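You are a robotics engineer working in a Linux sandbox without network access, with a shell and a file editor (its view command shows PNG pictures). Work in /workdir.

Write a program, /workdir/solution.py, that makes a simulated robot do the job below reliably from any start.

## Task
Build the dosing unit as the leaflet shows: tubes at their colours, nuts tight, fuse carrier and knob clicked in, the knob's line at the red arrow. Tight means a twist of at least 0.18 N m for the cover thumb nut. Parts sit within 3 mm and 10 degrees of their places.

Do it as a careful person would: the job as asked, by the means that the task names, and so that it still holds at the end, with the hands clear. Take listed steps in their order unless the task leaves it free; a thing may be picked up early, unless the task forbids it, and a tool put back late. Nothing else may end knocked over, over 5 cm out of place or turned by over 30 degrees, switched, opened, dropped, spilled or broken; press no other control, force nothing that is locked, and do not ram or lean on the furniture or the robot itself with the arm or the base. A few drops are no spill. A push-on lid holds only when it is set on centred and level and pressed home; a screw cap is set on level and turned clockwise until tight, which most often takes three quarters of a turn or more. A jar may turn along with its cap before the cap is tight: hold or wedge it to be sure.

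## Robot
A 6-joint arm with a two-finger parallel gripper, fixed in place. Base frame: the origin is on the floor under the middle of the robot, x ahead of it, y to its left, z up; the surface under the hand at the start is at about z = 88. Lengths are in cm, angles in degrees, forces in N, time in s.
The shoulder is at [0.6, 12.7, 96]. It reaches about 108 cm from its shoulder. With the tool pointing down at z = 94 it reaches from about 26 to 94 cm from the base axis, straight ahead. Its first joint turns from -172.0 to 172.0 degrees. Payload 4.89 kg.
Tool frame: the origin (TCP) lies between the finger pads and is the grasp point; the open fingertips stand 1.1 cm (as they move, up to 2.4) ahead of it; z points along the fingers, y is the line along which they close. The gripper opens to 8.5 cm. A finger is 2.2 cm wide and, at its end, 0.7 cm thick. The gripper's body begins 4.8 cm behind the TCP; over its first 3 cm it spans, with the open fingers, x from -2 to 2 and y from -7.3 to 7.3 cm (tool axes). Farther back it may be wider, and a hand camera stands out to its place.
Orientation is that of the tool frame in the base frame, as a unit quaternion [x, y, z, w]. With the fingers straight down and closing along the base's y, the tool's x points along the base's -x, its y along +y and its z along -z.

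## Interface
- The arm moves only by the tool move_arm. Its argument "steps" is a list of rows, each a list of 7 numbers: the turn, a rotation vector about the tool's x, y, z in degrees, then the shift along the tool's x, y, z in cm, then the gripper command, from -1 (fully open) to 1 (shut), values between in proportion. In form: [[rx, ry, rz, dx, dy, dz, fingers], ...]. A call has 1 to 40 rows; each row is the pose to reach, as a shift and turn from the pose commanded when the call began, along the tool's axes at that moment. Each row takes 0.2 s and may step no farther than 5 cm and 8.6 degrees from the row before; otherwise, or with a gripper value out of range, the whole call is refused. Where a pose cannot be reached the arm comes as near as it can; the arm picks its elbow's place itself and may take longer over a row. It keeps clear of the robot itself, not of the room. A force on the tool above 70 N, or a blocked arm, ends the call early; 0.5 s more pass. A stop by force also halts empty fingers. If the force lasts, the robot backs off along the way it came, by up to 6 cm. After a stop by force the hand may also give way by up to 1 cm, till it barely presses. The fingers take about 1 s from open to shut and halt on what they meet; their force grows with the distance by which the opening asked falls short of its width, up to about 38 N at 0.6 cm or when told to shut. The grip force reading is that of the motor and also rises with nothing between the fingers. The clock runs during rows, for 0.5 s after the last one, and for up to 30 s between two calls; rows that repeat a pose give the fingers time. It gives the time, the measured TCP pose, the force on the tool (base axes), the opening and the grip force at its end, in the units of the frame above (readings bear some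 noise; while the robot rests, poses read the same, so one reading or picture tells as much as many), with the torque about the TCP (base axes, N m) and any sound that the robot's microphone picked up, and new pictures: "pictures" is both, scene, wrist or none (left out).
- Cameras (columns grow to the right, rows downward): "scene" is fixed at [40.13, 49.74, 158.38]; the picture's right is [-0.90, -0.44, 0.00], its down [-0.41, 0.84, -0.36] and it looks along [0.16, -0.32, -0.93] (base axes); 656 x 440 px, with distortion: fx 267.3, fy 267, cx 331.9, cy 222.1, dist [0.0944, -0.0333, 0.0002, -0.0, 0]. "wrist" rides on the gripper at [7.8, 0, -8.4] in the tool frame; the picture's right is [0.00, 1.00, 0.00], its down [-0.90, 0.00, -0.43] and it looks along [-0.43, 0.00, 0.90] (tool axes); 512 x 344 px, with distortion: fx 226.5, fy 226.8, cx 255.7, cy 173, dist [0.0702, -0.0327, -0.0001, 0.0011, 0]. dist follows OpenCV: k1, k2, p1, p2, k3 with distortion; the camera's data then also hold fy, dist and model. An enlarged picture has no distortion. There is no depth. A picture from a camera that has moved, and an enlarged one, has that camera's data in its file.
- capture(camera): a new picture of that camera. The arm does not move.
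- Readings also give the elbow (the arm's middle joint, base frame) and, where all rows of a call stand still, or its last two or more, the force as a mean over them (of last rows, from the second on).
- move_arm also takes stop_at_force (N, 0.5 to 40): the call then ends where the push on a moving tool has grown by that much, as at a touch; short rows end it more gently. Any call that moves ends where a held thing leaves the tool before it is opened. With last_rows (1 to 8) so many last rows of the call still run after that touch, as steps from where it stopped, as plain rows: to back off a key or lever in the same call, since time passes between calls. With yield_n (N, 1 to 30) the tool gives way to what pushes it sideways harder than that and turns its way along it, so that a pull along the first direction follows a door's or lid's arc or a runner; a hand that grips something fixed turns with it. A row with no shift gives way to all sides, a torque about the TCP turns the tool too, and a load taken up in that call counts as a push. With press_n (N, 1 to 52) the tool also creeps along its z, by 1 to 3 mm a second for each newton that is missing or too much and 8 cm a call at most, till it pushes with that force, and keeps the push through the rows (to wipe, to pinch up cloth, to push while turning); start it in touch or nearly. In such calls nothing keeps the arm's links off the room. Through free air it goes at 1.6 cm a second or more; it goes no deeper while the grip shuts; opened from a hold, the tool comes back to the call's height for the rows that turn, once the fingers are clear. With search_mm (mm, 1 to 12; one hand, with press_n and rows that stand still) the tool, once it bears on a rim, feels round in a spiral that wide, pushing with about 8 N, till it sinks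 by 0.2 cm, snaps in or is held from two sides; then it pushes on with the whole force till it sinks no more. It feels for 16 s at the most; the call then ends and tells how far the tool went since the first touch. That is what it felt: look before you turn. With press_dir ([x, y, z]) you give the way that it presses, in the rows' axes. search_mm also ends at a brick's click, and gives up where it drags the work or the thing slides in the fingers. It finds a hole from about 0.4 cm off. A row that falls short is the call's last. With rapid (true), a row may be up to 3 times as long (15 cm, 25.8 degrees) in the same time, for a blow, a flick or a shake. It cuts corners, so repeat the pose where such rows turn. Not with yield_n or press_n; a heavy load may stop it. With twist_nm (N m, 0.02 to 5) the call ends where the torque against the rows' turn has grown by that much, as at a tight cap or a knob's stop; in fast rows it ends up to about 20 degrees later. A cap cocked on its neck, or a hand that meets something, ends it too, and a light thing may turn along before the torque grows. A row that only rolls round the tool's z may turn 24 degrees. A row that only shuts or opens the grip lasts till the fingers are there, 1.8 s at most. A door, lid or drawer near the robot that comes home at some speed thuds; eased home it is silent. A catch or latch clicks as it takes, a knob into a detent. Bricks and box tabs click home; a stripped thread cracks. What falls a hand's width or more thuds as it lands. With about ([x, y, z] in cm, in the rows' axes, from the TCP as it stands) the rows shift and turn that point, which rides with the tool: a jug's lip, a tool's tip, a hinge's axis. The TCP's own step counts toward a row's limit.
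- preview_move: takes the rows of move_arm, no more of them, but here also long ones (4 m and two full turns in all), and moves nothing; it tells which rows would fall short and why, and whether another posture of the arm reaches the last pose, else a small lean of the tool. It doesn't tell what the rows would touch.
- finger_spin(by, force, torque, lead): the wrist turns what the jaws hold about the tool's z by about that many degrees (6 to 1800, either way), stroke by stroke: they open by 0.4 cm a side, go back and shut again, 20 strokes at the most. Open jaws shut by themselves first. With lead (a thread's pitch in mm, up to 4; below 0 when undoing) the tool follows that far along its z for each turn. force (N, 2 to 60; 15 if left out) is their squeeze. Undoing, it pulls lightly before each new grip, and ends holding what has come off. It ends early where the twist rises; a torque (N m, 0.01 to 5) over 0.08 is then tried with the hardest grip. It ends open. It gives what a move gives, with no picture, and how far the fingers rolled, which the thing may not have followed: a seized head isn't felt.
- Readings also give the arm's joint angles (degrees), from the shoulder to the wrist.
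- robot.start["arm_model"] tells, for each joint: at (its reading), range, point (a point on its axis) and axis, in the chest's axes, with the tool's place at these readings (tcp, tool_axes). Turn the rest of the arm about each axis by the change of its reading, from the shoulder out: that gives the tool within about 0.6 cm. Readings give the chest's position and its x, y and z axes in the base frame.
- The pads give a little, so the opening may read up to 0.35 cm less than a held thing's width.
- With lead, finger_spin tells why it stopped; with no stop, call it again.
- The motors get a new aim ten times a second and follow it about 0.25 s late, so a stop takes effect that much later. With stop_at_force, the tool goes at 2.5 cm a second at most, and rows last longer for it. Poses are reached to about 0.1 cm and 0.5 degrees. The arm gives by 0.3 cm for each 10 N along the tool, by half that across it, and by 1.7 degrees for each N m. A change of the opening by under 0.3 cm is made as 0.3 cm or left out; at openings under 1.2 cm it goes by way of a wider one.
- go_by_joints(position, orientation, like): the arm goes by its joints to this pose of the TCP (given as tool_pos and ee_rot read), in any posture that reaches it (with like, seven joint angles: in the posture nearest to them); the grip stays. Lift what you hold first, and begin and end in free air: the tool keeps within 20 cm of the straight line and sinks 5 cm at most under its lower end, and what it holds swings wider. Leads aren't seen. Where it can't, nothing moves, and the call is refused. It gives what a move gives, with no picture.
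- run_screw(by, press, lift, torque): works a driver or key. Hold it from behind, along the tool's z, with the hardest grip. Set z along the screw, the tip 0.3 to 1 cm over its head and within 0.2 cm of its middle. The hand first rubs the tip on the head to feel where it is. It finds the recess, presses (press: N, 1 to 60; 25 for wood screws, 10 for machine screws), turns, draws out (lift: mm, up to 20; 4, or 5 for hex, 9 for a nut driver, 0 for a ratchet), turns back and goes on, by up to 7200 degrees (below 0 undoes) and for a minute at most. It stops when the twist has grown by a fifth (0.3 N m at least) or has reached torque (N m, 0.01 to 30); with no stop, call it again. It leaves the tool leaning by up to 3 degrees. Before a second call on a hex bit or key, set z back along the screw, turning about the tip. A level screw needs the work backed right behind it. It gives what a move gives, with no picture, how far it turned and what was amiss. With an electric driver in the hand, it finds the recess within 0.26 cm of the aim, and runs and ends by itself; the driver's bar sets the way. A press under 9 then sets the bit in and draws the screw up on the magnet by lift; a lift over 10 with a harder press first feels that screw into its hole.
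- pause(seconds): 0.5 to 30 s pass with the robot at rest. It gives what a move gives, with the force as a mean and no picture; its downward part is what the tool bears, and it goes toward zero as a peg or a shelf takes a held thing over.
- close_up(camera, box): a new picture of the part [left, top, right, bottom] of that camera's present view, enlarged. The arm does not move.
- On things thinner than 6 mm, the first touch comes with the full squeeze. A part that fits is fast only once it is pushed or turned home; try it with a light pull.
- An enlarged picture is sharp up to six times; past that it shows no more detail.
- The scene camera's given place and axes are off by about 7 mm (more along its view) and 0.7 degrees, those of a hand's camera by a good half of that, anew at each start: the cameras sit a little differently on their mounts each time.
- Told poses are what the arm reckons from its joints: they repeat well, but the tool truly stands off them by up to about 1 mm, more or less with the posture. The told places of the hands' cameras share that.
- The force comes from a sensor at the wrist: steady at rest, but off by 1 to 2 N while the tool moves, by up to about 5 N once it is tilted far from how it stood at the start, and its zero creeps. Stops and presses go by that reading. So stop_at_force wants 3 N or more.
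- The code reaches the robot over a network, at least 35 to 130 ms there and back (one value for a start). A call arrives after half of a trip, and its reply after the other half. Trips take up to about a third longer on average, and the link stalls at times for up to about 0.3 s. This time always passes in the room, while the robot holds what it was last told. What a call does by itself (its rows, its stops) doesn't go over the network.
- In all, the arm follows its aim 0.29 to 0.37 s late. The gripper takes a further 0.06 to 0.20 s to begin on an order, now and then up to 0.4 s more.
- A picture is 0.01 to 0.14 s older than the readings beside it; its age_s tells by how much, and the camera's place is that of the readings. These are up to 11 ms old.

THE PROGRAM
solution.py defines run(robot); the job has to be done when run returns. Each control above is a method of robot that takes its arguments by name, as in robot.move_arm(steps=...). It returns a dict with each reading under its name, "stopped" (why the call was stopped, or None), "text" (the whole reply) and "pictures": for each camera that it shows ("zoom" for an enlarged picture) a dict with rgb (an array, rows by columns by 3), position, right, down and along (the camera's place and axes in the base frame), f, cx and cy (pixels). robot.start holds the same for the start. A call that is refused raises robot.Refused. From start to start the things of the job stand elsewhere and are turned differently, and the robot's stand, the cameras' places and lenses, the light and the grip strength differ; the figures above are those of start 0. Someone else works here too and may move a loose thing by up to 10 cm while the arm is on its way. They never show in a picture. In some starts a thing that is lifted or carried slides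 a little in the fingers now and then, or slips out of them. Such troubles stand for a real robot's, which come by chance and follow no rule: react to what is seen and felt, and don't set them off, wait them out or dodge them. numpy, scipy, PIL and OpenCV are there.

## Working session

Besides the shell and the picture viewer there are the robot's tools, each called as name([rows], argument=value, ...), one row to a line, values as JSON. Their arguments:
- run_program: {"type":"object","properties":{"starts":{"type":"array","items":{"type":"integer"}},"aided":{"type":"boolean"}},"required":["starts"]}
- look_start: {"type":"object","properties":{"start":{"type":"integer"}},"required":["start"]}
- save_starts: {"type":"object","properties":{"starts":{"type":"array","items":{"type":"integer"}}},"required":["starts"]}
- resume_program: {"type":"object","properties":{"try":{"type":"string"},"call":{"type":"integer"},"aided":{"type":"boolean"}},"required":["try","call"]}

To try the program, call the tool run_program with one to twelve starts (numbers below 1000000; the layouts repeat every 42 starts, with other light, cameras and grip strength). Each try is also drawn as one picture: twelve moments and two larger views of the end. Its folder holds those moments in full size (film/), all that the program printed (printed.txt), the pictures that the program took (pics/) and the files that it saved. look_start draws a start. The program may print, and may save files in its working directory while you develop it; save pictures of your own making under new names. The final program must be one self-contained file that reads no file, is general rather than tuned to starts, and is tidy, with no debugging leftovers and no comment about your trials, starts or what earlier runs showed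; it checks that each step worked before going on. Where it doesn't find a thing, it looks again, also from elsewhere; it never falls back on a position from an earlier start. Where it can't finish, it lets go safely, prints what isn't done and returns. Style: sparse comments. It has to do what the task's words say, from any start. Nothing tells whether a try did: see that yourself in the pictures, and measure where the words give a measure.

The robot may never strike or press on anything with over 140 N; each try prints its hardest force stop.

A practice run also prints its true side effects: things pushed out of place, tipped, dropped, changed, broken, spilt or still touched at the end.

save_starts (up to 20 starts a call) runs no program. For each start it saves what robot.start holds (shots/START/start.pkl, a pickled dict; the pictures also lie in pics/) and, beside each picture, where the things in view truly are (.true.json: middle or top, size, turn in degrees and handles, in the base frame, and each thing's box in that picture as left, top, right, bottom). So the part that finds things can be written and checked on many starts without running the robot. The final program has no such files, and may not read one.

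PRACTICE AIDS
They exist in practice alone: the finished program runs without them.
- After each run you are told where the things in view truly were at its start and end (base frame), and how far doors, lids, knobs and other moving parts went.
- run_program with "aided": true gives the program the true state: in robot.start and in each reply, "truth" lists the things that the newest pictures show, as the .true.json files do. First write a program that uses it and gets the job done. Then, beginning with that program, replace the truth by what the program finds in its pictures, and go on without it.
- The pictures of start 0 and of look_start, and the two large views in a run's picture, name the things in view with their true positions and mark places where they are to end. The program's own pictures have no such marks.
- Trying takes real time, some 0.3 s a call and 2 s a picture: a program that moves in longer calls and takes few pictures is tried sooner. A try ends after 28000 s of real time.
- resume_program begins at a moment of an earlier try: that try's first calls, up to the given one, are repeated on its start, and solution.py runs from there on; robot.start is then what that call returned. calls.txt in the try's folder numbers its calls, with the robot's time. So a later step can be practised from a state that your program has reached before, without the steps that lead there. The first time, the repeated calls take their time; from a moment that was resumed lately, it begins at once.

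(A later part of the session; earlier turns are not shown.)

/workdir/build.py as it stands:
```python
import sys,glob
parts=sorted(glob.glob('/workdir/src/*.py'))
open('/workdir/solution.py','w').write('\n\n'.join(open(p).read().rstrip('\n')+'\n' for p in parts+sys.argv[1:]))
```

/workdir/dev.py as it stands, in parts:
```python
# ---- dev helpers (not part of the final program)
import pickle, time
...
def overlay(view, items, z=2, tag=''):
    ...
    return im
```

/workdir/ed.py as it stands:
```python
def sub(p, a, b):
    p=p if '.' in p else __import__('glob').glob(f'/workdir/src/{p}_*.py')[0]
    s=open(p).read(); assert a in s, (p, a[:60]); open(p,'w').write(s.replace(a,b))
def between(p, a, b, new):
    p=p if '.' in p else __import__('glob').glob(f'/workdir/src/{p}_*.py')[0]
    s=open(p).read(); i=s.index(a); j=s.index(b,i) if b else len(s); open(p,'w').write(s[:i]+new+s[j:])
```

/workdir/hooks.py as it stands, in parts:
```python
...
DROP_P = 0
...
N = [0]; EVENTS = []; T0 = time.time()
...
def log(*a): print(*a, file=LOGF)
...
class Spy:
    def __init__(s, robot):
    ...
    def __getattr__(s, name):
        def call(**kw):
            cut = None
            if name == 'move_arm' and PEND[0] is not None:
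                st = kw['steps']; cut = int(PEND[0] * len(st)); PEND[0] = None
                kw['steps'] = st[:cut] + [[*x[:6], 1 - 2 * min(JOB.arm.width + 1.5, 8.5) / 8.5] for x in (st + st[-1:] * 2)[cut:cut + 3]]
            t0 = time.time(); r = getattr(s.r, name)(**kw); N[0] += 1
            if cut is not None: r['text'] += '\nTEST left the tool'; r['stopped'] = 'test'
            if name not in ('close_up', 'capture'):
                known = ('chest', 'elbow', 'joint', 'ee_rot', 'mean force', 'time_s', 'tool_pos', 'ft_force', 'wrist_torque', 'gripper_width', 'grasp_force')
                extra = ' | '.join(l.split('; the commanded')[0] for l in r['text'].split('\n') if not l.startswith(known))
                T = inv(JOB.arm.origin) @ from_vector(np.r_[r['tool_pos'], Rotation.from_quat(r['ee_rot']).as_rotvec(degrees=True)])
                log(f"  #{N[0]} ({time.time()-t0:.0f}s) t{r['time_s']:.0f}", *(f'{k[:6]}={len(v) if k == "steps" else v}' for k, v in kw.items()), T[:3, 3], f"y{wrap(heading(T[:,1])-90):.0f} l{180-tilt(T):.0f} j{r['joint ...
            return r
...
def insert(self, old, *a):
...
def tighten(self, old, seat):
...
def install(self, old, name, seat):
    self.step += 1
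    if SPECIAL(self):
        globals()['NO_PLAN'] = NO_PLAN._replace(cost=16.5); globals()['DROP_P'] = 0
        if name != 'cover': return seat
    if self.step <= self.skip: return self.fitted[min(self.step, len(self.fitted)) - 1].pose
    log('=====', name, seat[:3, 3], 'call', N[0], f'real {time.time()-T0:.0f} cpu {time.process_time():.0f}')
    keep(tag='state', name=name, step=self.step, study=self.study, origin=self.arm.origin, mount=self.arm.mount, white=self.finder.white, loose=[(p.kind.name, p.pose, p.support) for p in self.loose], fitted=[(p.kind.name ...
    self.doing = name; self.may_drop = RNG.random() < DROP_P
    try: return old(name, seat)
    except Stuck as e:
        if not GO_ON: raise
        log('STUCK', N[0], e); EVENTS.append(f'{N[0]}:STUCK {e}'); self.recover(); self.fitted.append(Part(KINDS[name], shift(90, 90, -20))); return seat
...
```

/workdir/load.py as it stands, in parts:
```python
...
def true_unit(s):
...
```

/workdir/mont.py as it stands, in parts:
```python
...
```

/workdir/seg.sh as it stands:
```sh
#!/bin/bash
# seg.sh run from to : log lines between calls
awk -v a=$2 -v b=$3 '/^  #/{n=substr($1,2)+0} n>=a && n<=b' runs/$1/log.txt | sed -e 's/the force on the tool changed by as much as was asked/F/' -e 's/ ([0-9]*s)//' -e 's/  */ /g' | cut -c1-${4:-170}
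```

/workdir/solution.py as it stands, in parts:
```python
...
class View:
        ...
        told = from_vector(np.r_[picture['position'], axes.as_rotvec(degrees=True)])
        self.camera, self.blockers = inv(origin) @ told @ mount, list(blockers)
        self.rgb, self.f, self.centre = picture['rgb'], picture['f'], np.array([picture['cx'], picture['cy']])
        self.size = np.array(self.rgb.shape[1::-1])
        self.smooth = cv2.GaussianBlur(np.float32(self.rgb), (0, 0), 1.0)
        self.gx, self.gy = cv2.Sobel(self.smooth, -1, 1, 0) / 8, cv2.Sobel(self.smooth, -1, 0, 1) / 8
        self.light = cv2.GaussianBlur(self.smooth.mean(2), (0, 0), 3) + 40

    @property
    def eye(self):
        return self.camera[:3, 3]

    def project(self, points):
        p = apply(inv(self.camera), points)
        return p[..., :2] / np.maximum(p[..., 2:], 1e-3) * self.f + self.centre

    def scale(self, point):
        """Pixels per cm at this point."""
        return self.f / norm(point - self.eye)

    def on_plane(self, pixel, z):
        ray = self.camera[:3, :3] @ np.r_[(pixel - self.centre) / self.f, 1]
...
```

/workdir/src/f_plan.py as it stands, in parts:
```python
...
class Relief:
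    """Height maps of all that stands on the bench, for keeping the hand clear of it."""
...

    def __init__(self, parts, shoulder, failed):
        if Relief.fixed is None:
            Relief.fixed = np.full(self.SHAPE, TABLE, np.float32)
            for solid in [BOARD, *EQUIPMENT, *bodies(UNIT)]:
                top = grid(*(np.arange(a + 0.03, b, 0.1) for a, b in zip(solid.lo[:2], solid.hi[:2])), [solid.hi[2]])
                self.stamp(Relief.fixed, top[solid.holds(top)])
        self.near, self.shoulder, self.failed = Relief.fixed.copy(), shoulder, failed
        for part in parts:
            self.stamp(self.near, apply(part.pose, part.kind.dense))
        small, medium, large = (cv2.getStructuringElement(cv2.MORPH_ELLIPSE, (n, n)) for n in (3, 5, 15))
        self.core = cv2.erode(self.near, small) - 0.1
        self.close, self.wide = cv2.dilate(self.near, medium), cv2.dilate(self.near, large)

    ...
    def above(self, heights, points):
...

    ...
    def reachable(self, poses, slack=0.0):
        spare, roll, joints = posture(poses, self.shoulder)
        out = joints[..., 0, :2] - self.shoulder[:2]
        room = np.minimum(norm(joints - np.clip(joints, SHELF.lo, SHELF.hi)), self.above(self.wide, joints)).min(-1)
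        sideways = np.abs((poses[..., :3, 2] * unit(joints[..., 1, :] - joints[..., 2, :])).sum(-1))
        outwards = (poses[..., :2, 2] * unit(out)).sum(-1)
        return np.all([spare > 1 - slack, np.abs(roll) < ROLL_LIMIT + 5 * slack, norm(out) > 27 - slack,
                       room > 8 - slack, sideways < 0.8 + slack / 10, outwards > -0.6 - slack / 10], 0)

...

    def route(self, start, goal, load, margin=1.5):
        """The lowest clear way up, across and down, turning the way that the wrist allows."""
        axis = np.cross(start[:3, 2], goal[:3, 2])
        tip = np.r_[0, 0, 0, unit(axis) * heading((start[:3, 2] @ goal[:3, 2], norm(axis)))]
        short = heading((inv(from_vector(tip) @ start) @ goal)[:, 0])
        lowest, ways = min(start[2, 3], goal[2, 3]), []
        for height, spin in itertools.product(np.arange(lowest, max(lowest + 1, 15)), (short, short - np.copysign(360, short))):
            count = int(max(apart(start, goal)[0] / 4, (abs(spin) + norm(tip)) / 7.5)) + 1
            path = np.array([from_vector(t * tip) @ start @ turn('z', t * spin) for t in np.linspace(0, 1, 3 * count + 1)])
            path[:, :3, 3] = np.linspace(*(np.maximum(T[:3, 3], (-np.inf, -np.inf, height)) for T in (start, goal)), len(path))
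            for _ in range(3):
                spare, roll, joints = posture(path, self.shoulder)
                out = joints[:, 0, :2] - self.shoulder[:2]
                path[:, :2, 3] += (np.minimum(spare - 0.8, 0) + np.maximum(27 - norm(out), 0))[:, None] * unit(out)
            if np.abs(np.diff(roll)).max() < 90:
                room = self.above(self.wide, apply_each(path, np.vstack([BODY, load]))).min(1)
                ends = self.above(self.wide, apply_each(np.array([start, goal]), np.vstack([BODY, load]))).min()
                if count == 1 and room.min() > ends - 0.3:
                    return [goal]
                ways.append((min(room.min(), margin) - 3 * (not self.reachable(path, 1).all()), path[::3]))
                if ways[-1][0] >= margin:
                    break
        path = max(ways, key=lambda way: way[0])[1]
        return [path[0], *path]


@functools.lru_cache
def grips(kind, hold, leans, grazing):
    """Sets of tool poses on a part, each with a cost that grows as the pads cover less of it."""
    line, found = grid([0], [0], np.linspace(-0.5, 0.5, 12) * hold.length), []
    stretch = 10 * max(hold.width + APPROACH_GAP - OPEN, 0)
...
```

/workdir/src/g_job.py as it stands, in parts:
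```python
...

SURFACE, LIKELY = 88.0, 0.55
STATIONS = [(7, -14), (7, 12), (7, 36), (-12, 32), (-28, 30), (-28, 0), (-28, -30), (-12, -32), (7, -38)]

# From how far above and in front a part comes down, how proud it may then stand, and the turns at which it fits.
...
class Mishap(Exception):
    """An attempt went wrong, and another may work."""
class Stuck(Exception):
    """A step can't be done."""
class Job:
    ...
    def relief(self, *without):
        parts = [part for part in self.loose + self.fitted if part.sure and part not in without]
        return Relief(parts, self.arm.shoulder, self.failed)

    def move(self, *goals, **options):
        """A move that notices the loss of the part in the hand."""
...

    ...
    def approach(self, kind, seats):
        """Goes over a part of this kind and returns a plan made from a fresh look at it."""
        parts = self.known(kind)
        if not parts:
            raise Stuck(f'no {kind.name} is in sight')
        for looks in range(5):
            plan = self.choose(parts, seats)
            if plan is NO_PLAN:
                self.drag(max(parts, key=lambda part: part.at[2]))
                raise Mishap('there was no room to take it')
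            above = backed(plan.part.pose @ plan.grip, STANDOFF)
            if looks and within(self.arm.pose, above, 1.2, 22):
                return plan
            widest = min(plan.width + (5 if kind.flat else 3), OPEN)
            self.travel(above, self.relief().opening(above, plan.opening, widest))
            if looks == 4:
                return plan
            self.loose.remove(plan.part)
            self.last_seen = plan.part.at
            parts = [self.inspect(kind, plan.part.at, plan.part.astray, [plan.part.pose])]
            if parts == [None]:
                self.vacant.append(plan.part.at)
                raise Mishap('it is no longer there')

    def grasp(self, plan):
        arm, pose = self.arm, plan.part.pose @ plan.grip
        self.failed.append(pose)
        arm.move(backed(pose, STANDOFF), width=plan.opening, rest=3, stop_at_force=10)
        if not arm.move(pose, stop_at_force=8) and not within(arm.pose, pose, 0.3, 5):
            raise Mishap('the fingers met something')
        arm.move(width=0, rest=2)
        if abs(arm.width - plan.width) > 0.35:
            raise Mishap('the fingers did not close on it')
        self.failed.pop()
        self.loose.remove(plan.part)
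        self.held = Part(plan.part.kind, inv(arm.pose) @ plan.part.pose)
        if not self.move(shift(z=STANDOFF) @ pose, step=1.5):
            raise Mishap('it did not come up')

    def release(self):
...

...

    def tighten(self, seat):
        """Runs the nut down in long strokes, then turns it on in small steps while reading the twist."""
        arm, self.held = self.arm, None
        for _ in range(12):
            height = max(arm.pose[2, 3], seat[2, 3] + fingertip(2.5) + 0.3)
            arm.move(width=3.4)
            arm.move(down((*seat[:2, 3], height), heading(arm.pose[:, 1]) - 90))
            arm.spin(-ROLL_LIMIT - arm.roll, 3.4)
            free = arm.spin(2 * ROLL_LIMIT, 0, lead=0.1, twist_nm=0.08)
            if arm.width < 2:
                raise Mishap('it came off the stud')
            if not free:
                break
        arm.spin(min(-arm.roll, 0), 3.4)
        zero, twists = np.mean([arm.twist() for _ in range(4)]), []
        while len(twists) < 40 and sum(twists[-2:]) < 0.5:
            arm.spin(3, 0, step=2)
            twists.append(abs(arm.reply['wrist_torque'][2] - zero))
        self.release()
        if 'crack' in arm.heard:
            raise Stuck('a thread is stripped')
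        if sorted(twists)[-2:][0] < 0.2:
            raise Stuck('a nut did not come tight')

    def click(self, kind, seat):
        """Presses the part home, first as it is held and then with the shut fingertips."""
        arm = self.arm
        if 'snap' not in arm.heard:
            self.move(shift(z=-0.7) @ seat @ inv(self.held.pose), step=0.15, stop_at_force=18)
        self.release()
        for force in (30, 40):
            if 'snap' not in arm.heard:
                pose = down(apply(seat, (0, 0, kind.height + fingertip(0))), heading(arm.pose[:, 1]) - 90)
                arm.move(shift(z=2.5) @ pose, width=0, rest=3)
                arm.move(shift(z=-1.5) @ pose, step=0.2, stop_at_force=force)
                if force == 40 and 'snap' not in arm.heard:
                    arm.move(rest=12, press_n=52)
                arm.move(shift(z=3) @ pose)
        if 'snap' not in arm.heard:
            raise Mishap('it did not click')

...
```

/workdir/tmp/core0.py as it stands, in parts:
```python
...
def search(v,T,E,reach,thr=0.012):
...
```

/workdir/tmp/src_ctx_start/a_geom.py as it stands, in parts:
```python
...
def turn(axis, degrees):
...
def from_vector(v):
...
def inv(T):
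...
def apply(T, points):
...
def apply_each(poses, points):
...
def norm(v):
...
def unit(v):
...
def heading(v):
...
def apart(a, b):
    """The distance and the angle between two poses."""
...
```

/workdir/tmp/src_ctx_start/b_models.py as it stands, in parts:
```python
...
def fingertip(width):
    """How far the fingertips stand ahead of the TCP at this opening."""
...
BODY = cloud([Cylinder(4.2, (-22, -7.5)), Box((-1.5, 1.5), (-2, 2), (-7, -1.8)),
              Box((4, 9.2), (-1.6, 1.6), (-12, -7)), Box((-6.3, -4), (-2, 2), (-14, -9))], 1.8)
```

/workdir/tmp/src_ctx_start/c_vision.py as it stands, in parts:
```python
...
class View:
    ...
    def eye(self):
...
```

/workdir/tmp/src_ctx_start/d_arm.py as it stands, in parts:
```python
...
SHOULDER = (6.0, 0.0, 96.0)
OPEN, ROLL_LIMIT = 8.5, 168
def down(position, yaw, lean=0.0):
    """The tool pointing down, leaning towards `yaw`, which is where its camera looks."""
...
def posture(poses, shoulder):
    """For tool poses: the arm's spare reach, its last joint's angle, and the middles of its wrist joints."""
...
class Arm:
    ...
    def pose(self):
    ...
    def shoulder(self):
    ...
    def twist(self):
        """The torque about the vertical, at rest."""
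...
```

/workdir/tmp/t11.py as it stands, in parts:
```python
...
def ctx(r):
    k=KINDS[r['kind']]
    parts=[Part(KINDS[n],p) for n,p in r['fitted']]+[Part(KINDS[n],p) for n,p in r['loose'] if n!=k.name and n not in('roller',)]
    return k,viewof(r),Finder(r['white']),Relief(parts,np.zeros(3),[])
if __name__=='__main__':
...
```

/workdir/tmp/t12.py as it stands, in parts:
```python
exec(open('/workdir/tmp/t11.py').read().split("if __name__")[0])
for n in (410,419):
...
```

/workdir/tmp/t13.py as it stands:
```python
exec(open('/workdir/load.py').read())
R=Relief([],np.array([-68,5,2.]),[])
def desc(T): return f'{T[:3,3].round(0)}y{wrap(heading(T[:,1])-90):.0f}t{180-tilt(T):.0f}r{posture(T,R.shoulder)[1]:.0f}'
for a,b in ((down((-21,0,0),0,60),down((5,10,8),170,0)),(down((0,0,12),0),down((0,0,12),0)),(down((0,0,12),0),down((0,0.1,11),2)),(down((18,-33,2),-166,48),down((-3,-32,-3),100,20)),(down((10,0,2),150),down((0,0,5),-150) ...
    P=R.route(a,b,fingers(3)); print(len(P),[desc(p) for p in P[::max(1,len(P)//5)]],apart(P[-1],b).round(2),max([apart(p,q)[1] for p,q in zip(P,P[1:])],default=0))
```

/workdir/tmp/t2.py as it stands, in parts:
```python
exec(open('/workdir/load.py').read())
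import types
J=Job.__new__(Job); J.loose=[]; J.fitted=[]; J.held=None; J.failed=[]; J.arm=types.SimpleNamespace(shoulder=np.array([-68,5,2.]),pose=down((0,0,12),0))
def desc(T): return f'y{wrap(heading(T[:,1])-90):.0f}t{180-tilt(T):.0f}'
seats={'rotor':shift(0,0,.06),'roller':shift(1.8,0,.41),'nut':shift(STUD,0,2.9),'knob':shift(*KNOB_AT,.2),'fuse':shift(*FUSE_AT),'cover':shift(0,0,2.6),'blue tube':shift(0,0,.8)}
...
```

```bash
cd /workdir && cat > tmp/t14.py <<'EOF'
exec(open('/workdir/load.py').read())
import re
for f in sorted(glob.glob('runs/02*/log.txt')):
    s=int(f.split('start')[1][:-8]); U=true_unit(s); sh=apply(inv(U),SHOULDER); ok=[]
    for l in open(f):
        m=re.search(r'#(\d+).*?\[\s*([-\d.]+)\s+([-\d.]+)\s+([-\d.]+)\s*\] y(\S+) l(\d+) j(\S+)',l)
        if not m: continue
        T=U@down([float(m[i]) for i in (2,3,4)],float(m[5]))
        out=T[:3,3]-24.2*T[:3,2]-SHOULDER; sw=heading(out)-np.degrees(np.arcsin(13.33/norm(out[:2])))
        if 'out of reach' in l: print(s,m[1],f'sw{sw:.0f} r{norm(out[:2]):.0f}',T[:3,3].round(0),m[2],m[3],m[4],'l'+m[6],l[l.index('(row'):][:90].strip())
        elif int(m[6])<3: ok.append((round(sw),round(norm(out[:2]))))
    print('   ',s,U[:2,3].round(0),min(ok),max(ok))
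EOF
python3 tmp/t14.py | awk '!seen[$1 $3 $4]++' | head -70
```

```text
    26 [ 68. -18.] (-61, 64) (5, 79)
    8 [54. 50.] (1, 57) (67, 59)
12 684 sw-112 r48 [  1. -48.  95.] -39.03 -25.72 0.76 l5 (row 7: the arm would meet the robot's body; short by 0.1 cm and 7.0 degrees)
12 686 sw-113 r49 [  0. -48.  97.] -39.05 -25.92 2.98 l5 (row 2: the arm would meet the robot's body; short by 0.4 cm and 0.0 degrees)
12 696 sw-112 r47 [  1. -47. 105.] -39.35 -24.16 10.67 l3 (row 4: the arm would meet the robot's body; short by 1.1 cm and 4.0 degrees)
12 718 sw-111 r41 [  5. -41. 105.] -40.98 -17.98 11.01 l5 (row 13: the arm would meet the robot's body; short by 0.3 cm and 3.0 degrees)
    12 [ 46. -58.] (-112, 48) (-29, 49)
21 402 sw-37 r49 [ 52. -18. 102.] -24.11 26.81 7.57 l68 (row 6: the arm would meet the robot's body; short by 0.2 cm and 5.0 degrees) | hardest pr
    21 [ 50. -54.] (-95, 61) (-30, 69)
    27 [ 73. -18.] (-59, 56) (15, 57)
    128 [54. 43.] (-6, 55) (63, 57)
    134 [54. 50.] (1, 57) (64, 58)
    138 [ 46. -58.] (-98, 65) (-34, 67)
    139 [ 57. -40.] (-88, 49) (-17, 73)
    143 [68.  2.] (-49, 50) (24, 68)
    147 [ 50. -54.] (-95, 61) (-30, 69)
    148 [68.  2.] (-49, 51) (25, 68)
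151 63 sw-109 r63 [ -1. -62. 106.] -20.32 -26.97 12.08 l0 (row 10: the arm would meet the robot's body; short by 3.0 cm and 0.0 degrees)
    151 [ 32. -58.] (-103, 78) (-43, 75)
    152 [ 68. -18.] (-61, 64) (5, 79)
    153 [ 73. -18.] (-57, 67) (5, 74)
    162 [58. 46.] (-3, 59) (60, 80)
    167 [54. 50.] (0, 54) (66, 63)
```

```bash
cd /workdir && cat > tmp/e1.py <<'EOF'
import sys; sys.path.insert(0,'.')
from ed import *
between('g',"    def tighten(self, seat):","    def click(",'''    def tighten(self, seat):
        """Runs the nut down in long strokes until it resists and proves tight."""
        arm, self.held = self.arm, None
        for _ in range(20):
            height = max(arm.pose[2, 3], seat[2, 3] + fingertip(2.5) + 0.3)
            arm.move(width=NUT_OPENING)
            arm.move(down((*seat[:2, 3], height), heading(arm.pose[:, 1]) - 90))
            arm.spin(-ROLL_LIMIT - arm.roll, NUT_OPENING)
            free = arm.spin(2 * ROLL_LIMIT, 0, lead=PITCH, twist_nm=0.08)
            if arm.width < 2:
                raise Mishap('it came off the stud')
            if not free and self.nip_up():
                return self.release()
        raise Stuck('a nut did not come tight')

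    def nip_up(self):
        """Turns the nut on in small steps while it resists, and tells whether the twist has twice read tight."""
        arm = self.arm
        arm.spin(min(-arm.roll, 0), NUT_OPENING)
        zero, twists = np.mean([arm.twist() for _ in range(4)]), [0]
        while len(twists) < (30 if max(twists) > 0.08 else 10):
            arm.spin(3, 0, step=2)
            twists.append(arm.reply['wrist_torque'][2] - zero)
            if 'crack' in arm.heard:
                raise Stuck('a thread is stripped')
            if sorted(twists)[-2] > TIGHT:
                return True
        return False

''')
sub('g',"SURFACE, LIKELY = 88.0, 0.55\n","SURFACE, LIKELY = 88.0, 0.55\nNUT_OPENING, PITCH, TIGHT = 3.4, 0.1, 0.23\n")
sub('f',"def __init__(self, parts, shoulder, failed):","def __init__(self, parts, arm, failed):")
sub('f',"self.near, self.shoulder, self.failed = Relief.fixed.copy(), shoulder, failed","self.near, self.failed = Relief.fixed.copy(), failed\n        self.shoulder, self.ahead = arm.shoulder, arm.origin[0, :2]")
sub('f',"""        return np.all([spare > 1 - slack, np.abs(roll) < ROLL_LIMIT + 5 * slack, norm(out) > 27 - slack,
                       room > 8 - slack, sideways < 0.8 + slack / 10, outwards > -0.6 - slack / 10], 0)""",
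"""        forwards = unit(joints[..., 2, :2] - self.shoulder[:2]) @ self.ahead
        return np.min([spare - 1, (ROLL_LIMIT - np.abs(roll)) / 5, norm(out) - 27, room - 8,
                       8 - 10 * sideways, 6 + 10 * outwards, 4 + 20 * forwards], 0) > -slack""")
sub('g',"Relief(parts, self.arm.shoulder, self.failed)","Relief(parts, self.arm, self.failed)")
between('f',"    def route(","\n\n@functools.lru_cache\ndef grips",'''    def crossing(self, start, goal, height, turns=0):
        """Close poses on a way across at this height that stays in reach and rolls the way that the wrist allows."""
        axis = np.cross(start[:3, 2], goal[:3, 2])
        tip = np.r_[0, 0, 0, unit(axis) * heading((start[:3, 2] @ goal[:3, 2], norm(axis)))]
        spin = heading((inv(from_vector(tip) @ start) @ goal)[:, 0]) + 360 * turns
        count = 3 * int(max(apart(start, goal)[0] / 4, (abs(spin) + norm(tip)) / 7.5)) + 4
        path = np.array([from_vector(t * tip) @ start @ turn('z', t * spin) for t in np.linspace(0, 1, count)])
        path[:, :3, 3] = np.linspace(*([*T[:2, 3], max(T[2, 3], height)] for T in (start, goal)), count)
        for _ in range(3):
            spare, roll, joints = posture(path, self.shoulder)
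            out = joints[:, 0, :2] - self.shoulder[:2]
            path[:, :2, 3] += (np.minimum(spare - 0.8, 0) + np.maximum(27 - norm(out), 0))[:, None] * unit(out)
        wraps = np.round(np.diff(roll) / 360).sum()
        return self.crossing(start, goal, height, wraps) if wraps and not turns else path

    def route(self, start, goal, load, margin=1.5):
        """The lowest clear way up, across and down."""
        def room(poses):
            return self.above(self.wide, apply_each(np.array(poses), np.vstack([BODY, load]))).min()

        lowest, ways = min(start[2, 3], goal[2, 3]), []
        for height in np.arange(lowest, max(lowest + 1, 15)):
            path = self.crossing(start, goal, height)
            if len(path) == 4 and room(path) > room([start, goal]) - 0.3:
                return [goal]
            ways.append((min(room(path), margin) - 3 * (not self.reachable(path, 1).all()), path))
            if ways[-1][0] >= margin:
                break
        path = max(ways, key=lambda way: way[0])[1]
        return [path[0], *path[::3]]
''')
sub('g','''        if abs(arm.width - plan.width) > 0.35:
            raise Mishap('the fingers did not close on it')
        self.failed.pop()
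        self.loose.remove(plan.part)
''','''        self.loose.remove(plan.part)
        if abs(arm.width - plan.width) > 0.35:
            raise Mishap('the fingers did not close on it')
        self.failed.pop()
''')
sub('tmp/t2.py',"pose=down((0,0,12),0))","pose=down((0,0,12),0),origin=np.eye(4))")
sub('tmp/t11.py',"Relief(parts,np.zeros(3),[])","Relief(parts,ARM,[])")
sub('tmp/t13.py',"Relief([],np.array([-68,5,2.]),[])","Relief([],ARM,[])")
sub('tmp/t13.py',"for a,b in (","for a,b in ((down((-1.7,-11.8,7.6),178),down((14.5,37.7,2),-180,10)),")
open('load.py','a').write("import types\nARM=types.SimpleNamespace(shoulder=np.array([-68,5,2.]),origin=np.eye(4))\n")
EOF
python3 tmp/e1.py; export OMP_NUM_THREADS=1 OPENBLAS_NUM_THREADS=1; python3 tmp/t13.py; grep -h "lowered" runs/022*/log.txt | sort | uniq -c | sort -k3 -n | awk '{printf "%s:%s ",$3,$1}'; echo; grep -h "^seated" runs/022*/log.txt | awk '{print $3, $NF}' | sort -k2 -n | head -8;  grep -h "^hold" runs/022*/log.txt | awk '{print $3, $NF}' | sort -k2 -n | head -8; grep -h "hardest" runs/022*/log.txt | sed 's/.*hardest/hardest/' | cut -c1-100 | sort | uniq -c | sort -rn | head
```

```text
52 ['[ -2. -12.   8.]y178t0r157', '[ 1. -3.  8.]y-117t2r100', '[4. 7. 8.]y-44t4r36', '[ 8. 17.  8.]y28t6r-29', '[11. 27.  8.]y100t8r-95', '[ 8. 34.  8.]y173t10r-162'] [9.42 0.  ] 7.242758228840709
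33 ['[-21.  -0.   6.]y0t60r-23', '[-17.   2.   6.]y18t50r-48', '[-12.   4.   7.]y54t39r-77', '[-7.  5.  7.]y94t27r-106', '[-2.  7.  7.]y127t15r-136', '[3. 9. 8.]y159t4r-166'] [0. 0.] 5.815159359053461
1 ['[ 0.  0. 12.]y0t0r-15'] [0. 0.] 0
1 ['[ 0.  0. 11.]y2t0r-17'] [0. 0.] 0
46 ['[ -3. -26.   2.]y-166t48r150', '[ -2. -27.   2.]y-125t40r96', '[ -0. -28.   1.]y-60t31r35', '[  1. -30.   1.]y-10t23r-25', '[  1. -32.   0.]y46t19r-85', '[ -3. -32.   0.]y100t20r-145'] [3. 0.] 6.3621740664371496
43 ['[10.  0.  8.]y150t0r-163', '[8. 0. 8.]y99t0r-113', '[6. 0. 8.]y40t0r-54', '[4. 0. 8.]y-18t0r4', '[2. 0. 8.]y-77t0r62', '[0. 0. 8.]y-135t0r120'] [3. 0.] 7.317073170731775
-0.16:1 -0.1:1 -0.07:2 -0.06:4 -0.05:5 -0.04:7 -0.03:9 -0.02:8 -0.01:4 -0.0:4 0.0:4 0.01:12 0.02:15 0.03:19 0.04:12 0.05:23 0.06:17 0.07:20 0.08:5 0.09:5 0.1:7 0.11:3 0.12:2 0.13:2 0.14:3 0.15:2 0.16:1 0.18:1 0.2:1 0.45:1 0.47:1 0.51:1 0.52:1 0.55:1 0.57:3 0.58:7 0.59:5 0.6:8 0.61:2 0.62:2 0.67:1 0.69:2 0.75:1 0.8:2 0.83:1 0.98:1 1.33:1 1.39:1 1.61:1 1.62:1 1.67:1 1.69:3 2.01:1 
cover 0.71
cover 0.72
cover 0.72
cover 0.72
nut 0.72
cover 0.73
cover 0.73
cover 0.73
cover 0.54
cover 0.61
roller 0.61
cover 0.63
cover 0.63
cover 0.63
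cover 0.63
cover 0.64
```

```bash
cd /workdir && cat > lowlog.py <<'EOF'
import sys,glob,re
for f in sorted(glob.glob(f'runs/{sys.argv[1]}*/log.txt')):
    for b in open(f).read().split('===== ')[1:]:
        L=[float(x) for x in re.findall(r'lowered (\S+)',b)]; k=b.split('[')[0].strip()
        if L and max(L)>{'nut':.7,'knob':.7,'fuse':.8}.get(k,.25): print(f.split('start')[1][:-8],b.split('real')[0],L,re.findall(r'plan (\S+ w\S+).*?(yaw\S+ lean\S+)',b)[-1])
EOF
python3 lowlog.py 022
```

```text
128 nut [4.56 0.   2.9 ] call 383  [0.8] ('0.8 w2.5', 'yaw3 lean0')
134 roller [ -1.8  -11.8    0.41] call 201  [1.69, 0.1] ('0.6 w1.78', 'yaw-165 lean0')
138 yellow tube [  0.  -11.8   0.8] call 239  [0.52, 0.18] ('0.8 w1.4', 'yaw-0 lean1')
139 yellow tube [  0.  -11.8   0.8] call 270  [0.47, 2.01, 0.14] ('0.8 w1.4', 'yaw-0 lean1')
143 pink tube [0.  0.  0.8] call 223  [0.75, 0.2] ('0.8 w1.4', 'yaw-0 lean0')
148 pink tube [0.  0.  0.8] call 228  [0.69, 0.13] ('0.5 w1.4', 'yaw-0 lean0')
151 roller [ -1.8  -11.8    0.41] call 201  [0.98, 0.06] ('0.7 w1.78', 'yaw-88 lean0')
151 pink tube [0.  0.  0.8] call 240  [1.39, -0.03] ('0.9 w1.4', 'yaw87 lean2')
151 cover [ 0.  11.8  2.6] call 287  [1.33, -0.02] ('0.5 w1.2', 'yaw-0 lean0')
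152 roller [-1.8  11.81  0.41] call 110  [1.69, 0.1] ('0.3 w1.78', 'yaw-170 lean0')
152 fuse [-9.4  5.9  0. ] call 518  [-0.02, 0.83] ('0.2 w1.7', 'yaw108 lean0')
153 roller [  1.8  -11.79   0.41] call 173  [1.67, 1.61, 0.01] ('1.1 w1.78', 'yaw73 lean0')
162 roller [  1.8  -11.8    0.41] call 178  [1.69, 1.62, 0.03] ('0.9 w1.78', 'yaw15 lean0')
```

```bash
cd /workdir && ./seg.sh 022_start162 186 200 150 | grep -v "^plan\|^exam"; ./seg.sh 022_start134 208 218 150| grep -v "^plan\|^exam"; ./seg.sh 022_start139 278 295 150| grep -v "^plan\|^exam"; ./seg.sh 022_start128 384 395 150
```

```text
 #186 t320 steps=14 [ 1.82 -11.87 9.27] y-0 l0 j-23 F[0.0, 0.1, -0.4] M-0.01 w1.79 g34.5 
 #187 t322 steps=2 stop_a=10 [ 1.81 -11.84 5.92] y-0 l0 j-23 F[0.4, 0.3, -0.5] M0.02 w1.79 g35.2 
hold 188 roller [-0.01 -0.05 -0. 0.01 -0.13 0.9 ] 0.82
unit [ 0. -0.02 -0.01] 0.84
 #189 t324 steps=1 [ 1.83 -11.82 5.83] y1 l0 j-24 F[1.0, 0.6, 0.4] M0.01 w1.79 g34.5 
 #190 t326 steps=11 stop_a=6 [ 1.8 -11.82 5.17] y1 l0 j-24 F[0.3, 0.4, 0.6] M0.0 w1.79 g35.1 stopped in row 6: F
lowered 1.69
 #191 t327 steps=1 [ 1.9 -11.73 5.86] y1 l0 j-24 F[0.5, 0.3, -0.9] M-0.01 w1.79 g34.9 
 #192 t328 steps=2 [ 1.89 -11.73 5.85] y1 l0 j-24 F[0.5, 0.4, -0.8] M-0.01 w1.79 g34.9 
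hold 193 roller [ 0.01 -0. -0. 0.12 0.29 0.75] 0.82
unit [ 0.01 0.02 -0. ] 0.86
 #194 t330 steps=1 [ 1.9 -11.73 5.85] y2 l0 j-25 F[0.0, 0.3, -0.5] M-0.01 w1.79 g34.6 
 #195 t332 steps=11 stop_a=8 [ 1.82 -11.79 5.11] y2 l0 j-25 F[0.6, -0.1, -0.1] M0.01 w1.79 g34.5 stopped in row 6: F
lowered 1.62
 #196 t333 steps=1 [ 1.98 -11.82 5.89] y2 l1 j-25 F[0.1, 0.6, -0.6] M-0.01 w1.79 g34.4 
 #197 t334 steps=2 [ 1.83 -11.82 5.9 ] y2 l1 j-25 F[0.7, 0.1, -0.6] M0.0 w1.79 g34.5 
hold 198 roller [-0.02 -0. -0. -0.08 1.13 0.74] 0.88
unit [ 0.02 -0. -0. ] 0.89
 #199 t335 steps=1 [ 1.79 -11.82 5.89] y2 l1 j-26 F[0.5, 0.2, -0.2] M0.0 w1.79 g34.9 
 #200 t339 steps=11 stop_a=10 [ 1.86 -11.83 3.52] y2 l1 j-26 F[0.3, 1.1, 0.4] M0.01 w1.79 g35.0 stopped in row 11: F
lowered 0.03
 #208 t349 steps=3 [ 8.85 10.37 2.31] y-165 l0 j164 F[-0.2, 0.2, -1.0] M0.0 w1.79 g39.6 
 #209 t352 steps=11 [ -1.86 -11.78 9.29] y-180 l0 j160 F[-0.4, 0.6, -0.8] M0.0 w1.79 g40.0 
 #210 t354 steps=2 stop_a=10 [ -1.86 -11.72 5.86] y-180 l0 j160 F[0.0, 0.1, -0.5] M0.01 w1.79 g39.6 
hold 211 roller [-0.06 -0.05 0. -0.22 2.29 -1.27] 0.71
unit [0.03 0.01 0. ] 0.88
 #212 t356 steps=1 [ -1.62 -11.78 5.91] y179 l3 j161 F[-0.5, 0.6, -0.4] M0.01 w1.79 g39.7 
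 #213 t358 steps=11 stop_a=6 [ -1.56 -11.81 5.2 ] y179 l2 j161 F[0.1, 0.4, 0.3] M0.02 w1.79 g39.7 stopped in row 6: F
lowered 1.69
 #214 t359 steps=1 [ -1.78 -11.76 5.89] y178 l2 j162 F[0.0, 0.3, -1.2] M0.01 w1.79 g39.8 
 #215 t360 steps=2 [ -1.77 -11.77 5.88] y178 l2 j162 F[0.3, 0.2, -1.4] M0.0 w1.79 g39.2 
hold 216 roller [ 0.02 -0.02 0. 0.22 0.1 -0.57] 0.64
unit [ 0.03 0.02 -0.01] 0.89
 #217 t362 steps=1 [ -1.64 -11.79 5.9 ] y178 l2 j162 F[0.0, 0.6, -1.1] M0.01 w1.79 g39.5 
 #218 t364 steps=11 stop_a=8 [ -1.68 -11.77 3.6 ] y178 l2 j162 F[0.5, 0.8, -0.1] M0.03 w1.79 g40.2 stopped in row 11: F
lowered 0.1
 #278 t507 steps=17 [ -5.23 -11.83 8.19] y90 l0 j-107 F[0.1, -0.1, -0.4] M0.04 w1.4 g35.9 
 #279 t509 steps=2 stop_a=10 [ -5.23 -11.8 6.78] y90 l0 j-107 F[0.2, -0.4, -0.3] M0.04 w1.4 g36.1 
hold 280 yellow tube [ 0.01 -0.04 -0.09 -0.16 0.88 -0.13] 0.89
unit [ 0.06 -0.01 -0. ] 0.69
 #281 t510 steps=1 [ -5.25 -11.79 6.67] y90 l1 j-107 F[0.2, -0.4, -0.2] M0.04 w1.4 g35.1 
 #282 t513 steps=12 stop_a=6 [ -5.2 -11.78 4.37] y90 l1 j-108 F[-0.2, -0.6, -0.3] M0.04 w1.44 g35.9 stopped in row 12: F
lowered 0.47
 #283 t514 steps=3 [ -5.13 -11.78 6.77] y90 l1 j-107 F[0.3, -0.6, -0.6] M0.02 w1.44 g35.8 
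 #284 t516 steps=2 [ -5.14 -11.78 6.77] y90 l1 j-107 F[0.0, -0.5, -0.7] M0.02 w1.44 g35.5 
hold 285 yellow tube [ 0.16 0.02 -0.41 0.8 -0.28 -0.83] 0.8
 #286 t517 steps=2 [ -5.09 -11.71 6.34] y89 l1 j-106 F[0.0, -0.3, -0.2] M0.03 w1.44 g35.5 
hold 287 yellow tube [-0.05 0.01 0.07 0.63 0.19 -0.03] 0.78
unit [ 0.05 -0. -0. ] 0.75
 #288 t518 steps=1 [ -5.08 -11.72 6.33] y89 l2 j-106 F[0.3, -0.4, -0.3] M0.03 w1.44 g35.8 
 #289 t520 steps=12 stop_a=8 [ -5.15 -11.66 5.57] y89 l2 j-106 F[-0.1, -0.3, -0.2] M0.02 w1.4 g35.8 stopped in row 6: F
lowered 2.01
 #290 t521 steps=1 [ -5.23 -11.7 6.39] y89 l2 j-106 F[0.1, -0.6, -0.5] M0.02 w1.4 g36.2 
 #291 t522 steps=2 [ -5.09 -11.78 6.37] y90 l2 j-107 F[0.2, -0.4, -0.6] M0.03 w1.4 g35.7 
hold 292 yellow tube [-0.01 0.05 0.15 -0.12 -0.56 0.18] 0.84
unit [ 0.06 -0.01 -0. ] 0.75
 #293 t524 steps=1 [ -5.11 -11.76 6.56] y89 l1 j-106 F[-0.1, -0.6, -0.7] M0.01 w1.4 g36.4 
 #294 t527 steps=13 stop_a=10 [ -5.06 -11.72 3.85] y90 l1 j-106 F[-0.5, -0.2, 0.6] M0.04 w1.4 g35.5 stopped in row 13: F
lowered 0.14
 #295 t529 steps=3 [ -4.99 -11.73 3.85] y89 l1 j-106 F[0.3, -0.1, 0.1] M0.04 w1.99 g0.1 
 #384 t762 steps=13 [ -0.16 -24.24 5.96] y3 l0 j-38 F[-1.0, 0.6, 0.4] M0.0 w5.51 g0.1 
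 #385 t764 steps=2 stop_a=10 [ -0.11 -24.23 1.95] y3 l0 j-38 F[0.4, 1.0, 1.2] M-0.02 w5.51 g0.0 
examine 386 nut [ 0. -24.2 -3.9] [ 0.06 -24.19 -4.8 ] yaw3.3 tilt0.0 0.91
plan 0.8 w2.5 [ 0.06 -24.19 -3.9 ] yaw3 lean0 tip [0. 0. 0.35] -> [4.56 0. 2.9 ] yaw20.0 tilt0.0
 #387 t766 steps=4 stop_a=10 [ -0.07 -24.14 1.95] y3 l0 j-37 F[0.3, 0.2, 0.9] M-0.02 w3.51 g0.0 
 #388 t768 steps=1 stop_a=8 [ -0. -24.16 -2.08] y3 l0 j-37 F[-0.5, 0.4, 1.6] M-0.02 w3.51 g0.0 
 #389 t770 steps=3 [ -0.01 -24.15 -2.07] y3 l0 j-38 F[0.3, 1.0, 1.2] M-0.04 w2.51 g32.4 
 #390 t771 steps=3 [ 0.01 -24.16 1.92] y3 l0 j-38 F[-0.1, -0.3, 0.1] M-0.02 w2.51 g31.6 
 #391 t774 steps=11 [4.47 0.02 8.97] y20 l0 j-34 F[-0.7, 0.1, 0.4] M-0.01 w2.51 g31.9 
 #392 t776 steps=2 stop_a=10 [4.48 0.01 7.58] y20 l0 j-34 F[-0.4, 0.7, 0.3] M-0.01 w2.51 g31.8 
hold 393 nut [ 0. 0.09 -0. -0.34 0.13 0.07] 0.87
unit [-0. 0. 0.] 0.33
 #394 t778 steps=1 [ 4.52 -0.11 7.56] y20 l0 j-34 F[0.0, 0.4, 0.5] M-0.03 w2.51 g31.5 
 #395 t780 steps=9 stop_a=6 [ 4.54 -0.05 6.43] y20 l0 j-34 F[-1.9, -0.3, -0.6] M-0.04 w2.51 g31.5 stopped in row 7: F
lowered 0.8
```

```bash
cd /workdir && ./seg.sh 022_start128 395 408 150; ls runs/022_start128/ | grep -E "o0(39|4[0-4])"; python3 mont.py 2 760 runs/022_start128/o0393* $(ls runs/022_start128/o04[34]*seat*)
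```

```text
 #395 t780 steps=9 stop_a=6 [ 4.54 -0.05 6.43] y20 l0 j-34 F[-1.9, -0.3, -0.6] M-0.04 w2.51 g31.5 stopped in row 7: F
lowered 0.8
 #396 t781 steps=1 [ 4.54 -0.08 6.7 ] y20 l0 j-34 F[-0.2, 0.4, 1.2] M-0.02 w3.4 g0.1 
 #397 t782 steps=1 [ 4.53 -0.09 6.69] y20 l0 j-34 F[-0.2, 0.3, 0.9] M-0.02 w3.4 g0.1 
 #398 t784 steps=7 [ 4.54 -0.05 6.68] y154 l0 j-168 F[-0.6, 0.7, 1.0] M0.01 w3.4 g0.1 
 #399 t788 steps=16 twist_=0.08 [ 4.59 -0. 6.58] y178 l0 j168 F[-0.6, 0.4, 0.6] M0.0 w2.51 g32.0 
 #400 t790 steps=1 [ 4.59 -0. 6.58] y178 l0 j168 F[-0.4, 0.0, 0.5] M-0.02 w3.4 g0.0 
 #401 t790 steps=1 [ 4.57 -0.01 6.7 ] y178 l0 j168 F[-0.5, 0.2, 0.4] M-0.02 w3.4 g0.1 
 #402 t794 steps=16 [ 4.57 -0.01 6.7 ] y154 l0 j-168 F[-0.5, 1.3, 1.0] M-0.04 w3.4 g0.1 
 #403 t801 steps=16 twist_=0.08 [4.59 0.01 6.59] y178 l0 j168 F[-0.3, 0.1, 0.6] M0.01 w2.51 g31.8 
 #404 t802 steps=1 [4.59 0.01 6.6 ] y178 l0 j168 F[-0.4, 0.3, 0.4] M-0.02 w3.4 g0.0 
 #405 t803 steps=1 [4.59 0.01 6.59] y178 l0 j168 F[-0.6, 0.0, 0.5] M-0.01 w3.4 g0.0 
 #406 t807 steps=16 [4.54 0.03 6.62] y154 l0 j-168 F[-0.4, 0.7, 0.5] M0.01 w3.4 g0.1 
 #407 t811 steps=16 twist_=0.08 [ 4.54 -0.01 6.52] y178 l0 j168 F[-1.0, 0.6, 0.7] M0.02 w2.43 g31.9 
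 #408 t812 steps=1 [ 4.55 -0. 6.52] y178 l0 j168 F[-0.4, 0.2, 0.8] M-0.01 w3.43 g0.2 
o0393_hold_nut.jpg
o0438_seat_nut.jpg
o0440_ex_nut.jpg
o0447_hold_nut.jpg
```

View /workdir/tmp/a.png

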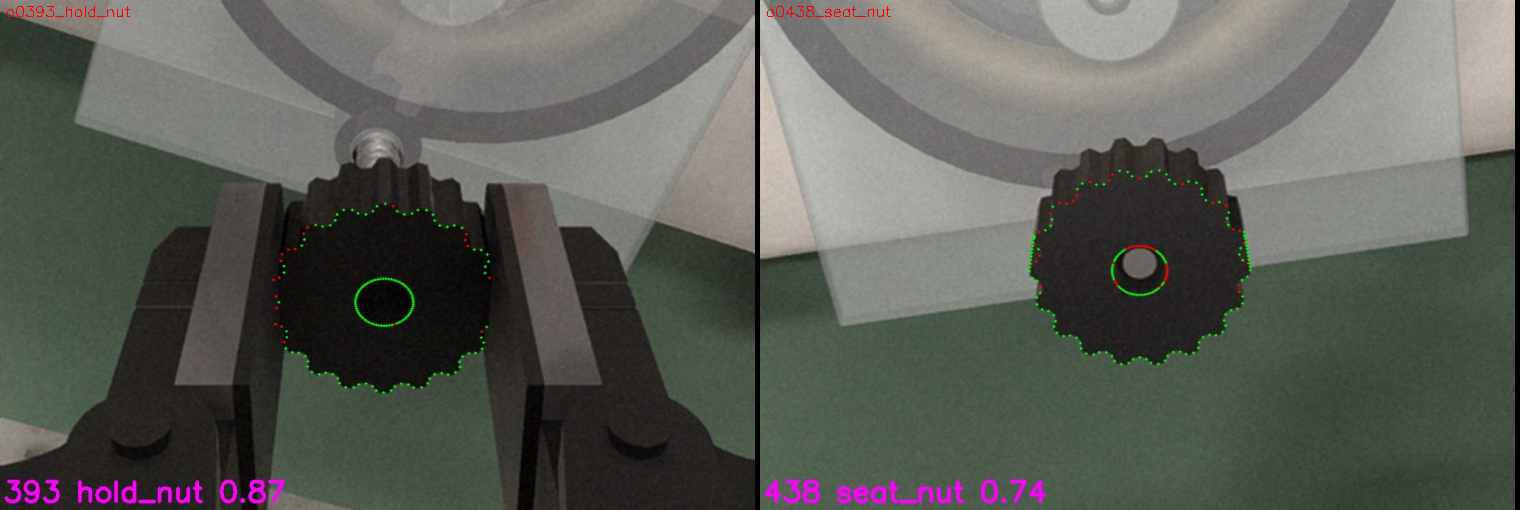

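```bash
cd /workdir && cat > tmp/e1.py <<'EOF'
import sys; sys.path.insert(0,'.')
from ed import *
sub('g','''            height = max(arm.pose[2, 3], seat[2, 3] + fingertip(2.5) + 0.3)
            arm.move(width=NUT_OPENING)
            arm.move(down((*seat[:2, 3], height), heading(arm.pose[:, 1]) - 90))
''','''            arm.move(width=NUT_OPENING)
            arm.move(down(apply(seat, (0, 0, fingertip(2.5) + 0.5)), arm.yaw))
''')
sub('g',"heading(arm.pose[:, 1]) - 90","arm.yaw")
sub('d','''    @property
    def roll(self):''','''    @property
    def yaw(self):
        return heading(self.pose[:, 1]) - 90

    @property
    def roll(self):''')
sub('hooks.py',"RNG.random() < DROP_P","RNG.random() < DROP_P * dict(cover=.3, nut=.3, knob=.3, fuse=.3, tube=.17, rotor=.12, roller=.06)[name.split()[-1]]")
sub('hooks.py',"            cut = None\n","            cut = None\n            assert N[0] < 1300\n")
EOF
python3 tmp/e1.py; sed -i 's/^DROP_P = .*/DROP_P = 1/; s/^GO_ON = .*/GO_ON = True/' hooks.py && python3 build.py dev.py hooks.py && python3 -c "import solution" && python3 -m pyflakes solution.py 2>&1 | head; head -8 hooks.py
```

```text
python3.13: No module named pyflakes
import os, traceback
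cv2.setNumThreads(1)
SKIP_TURN = False
DROP_P = 1
GO_ON = True
RESUME = None
SPECIAL = lambda job: False
RNG = np.random.default_rng(); PEND = [None]
```

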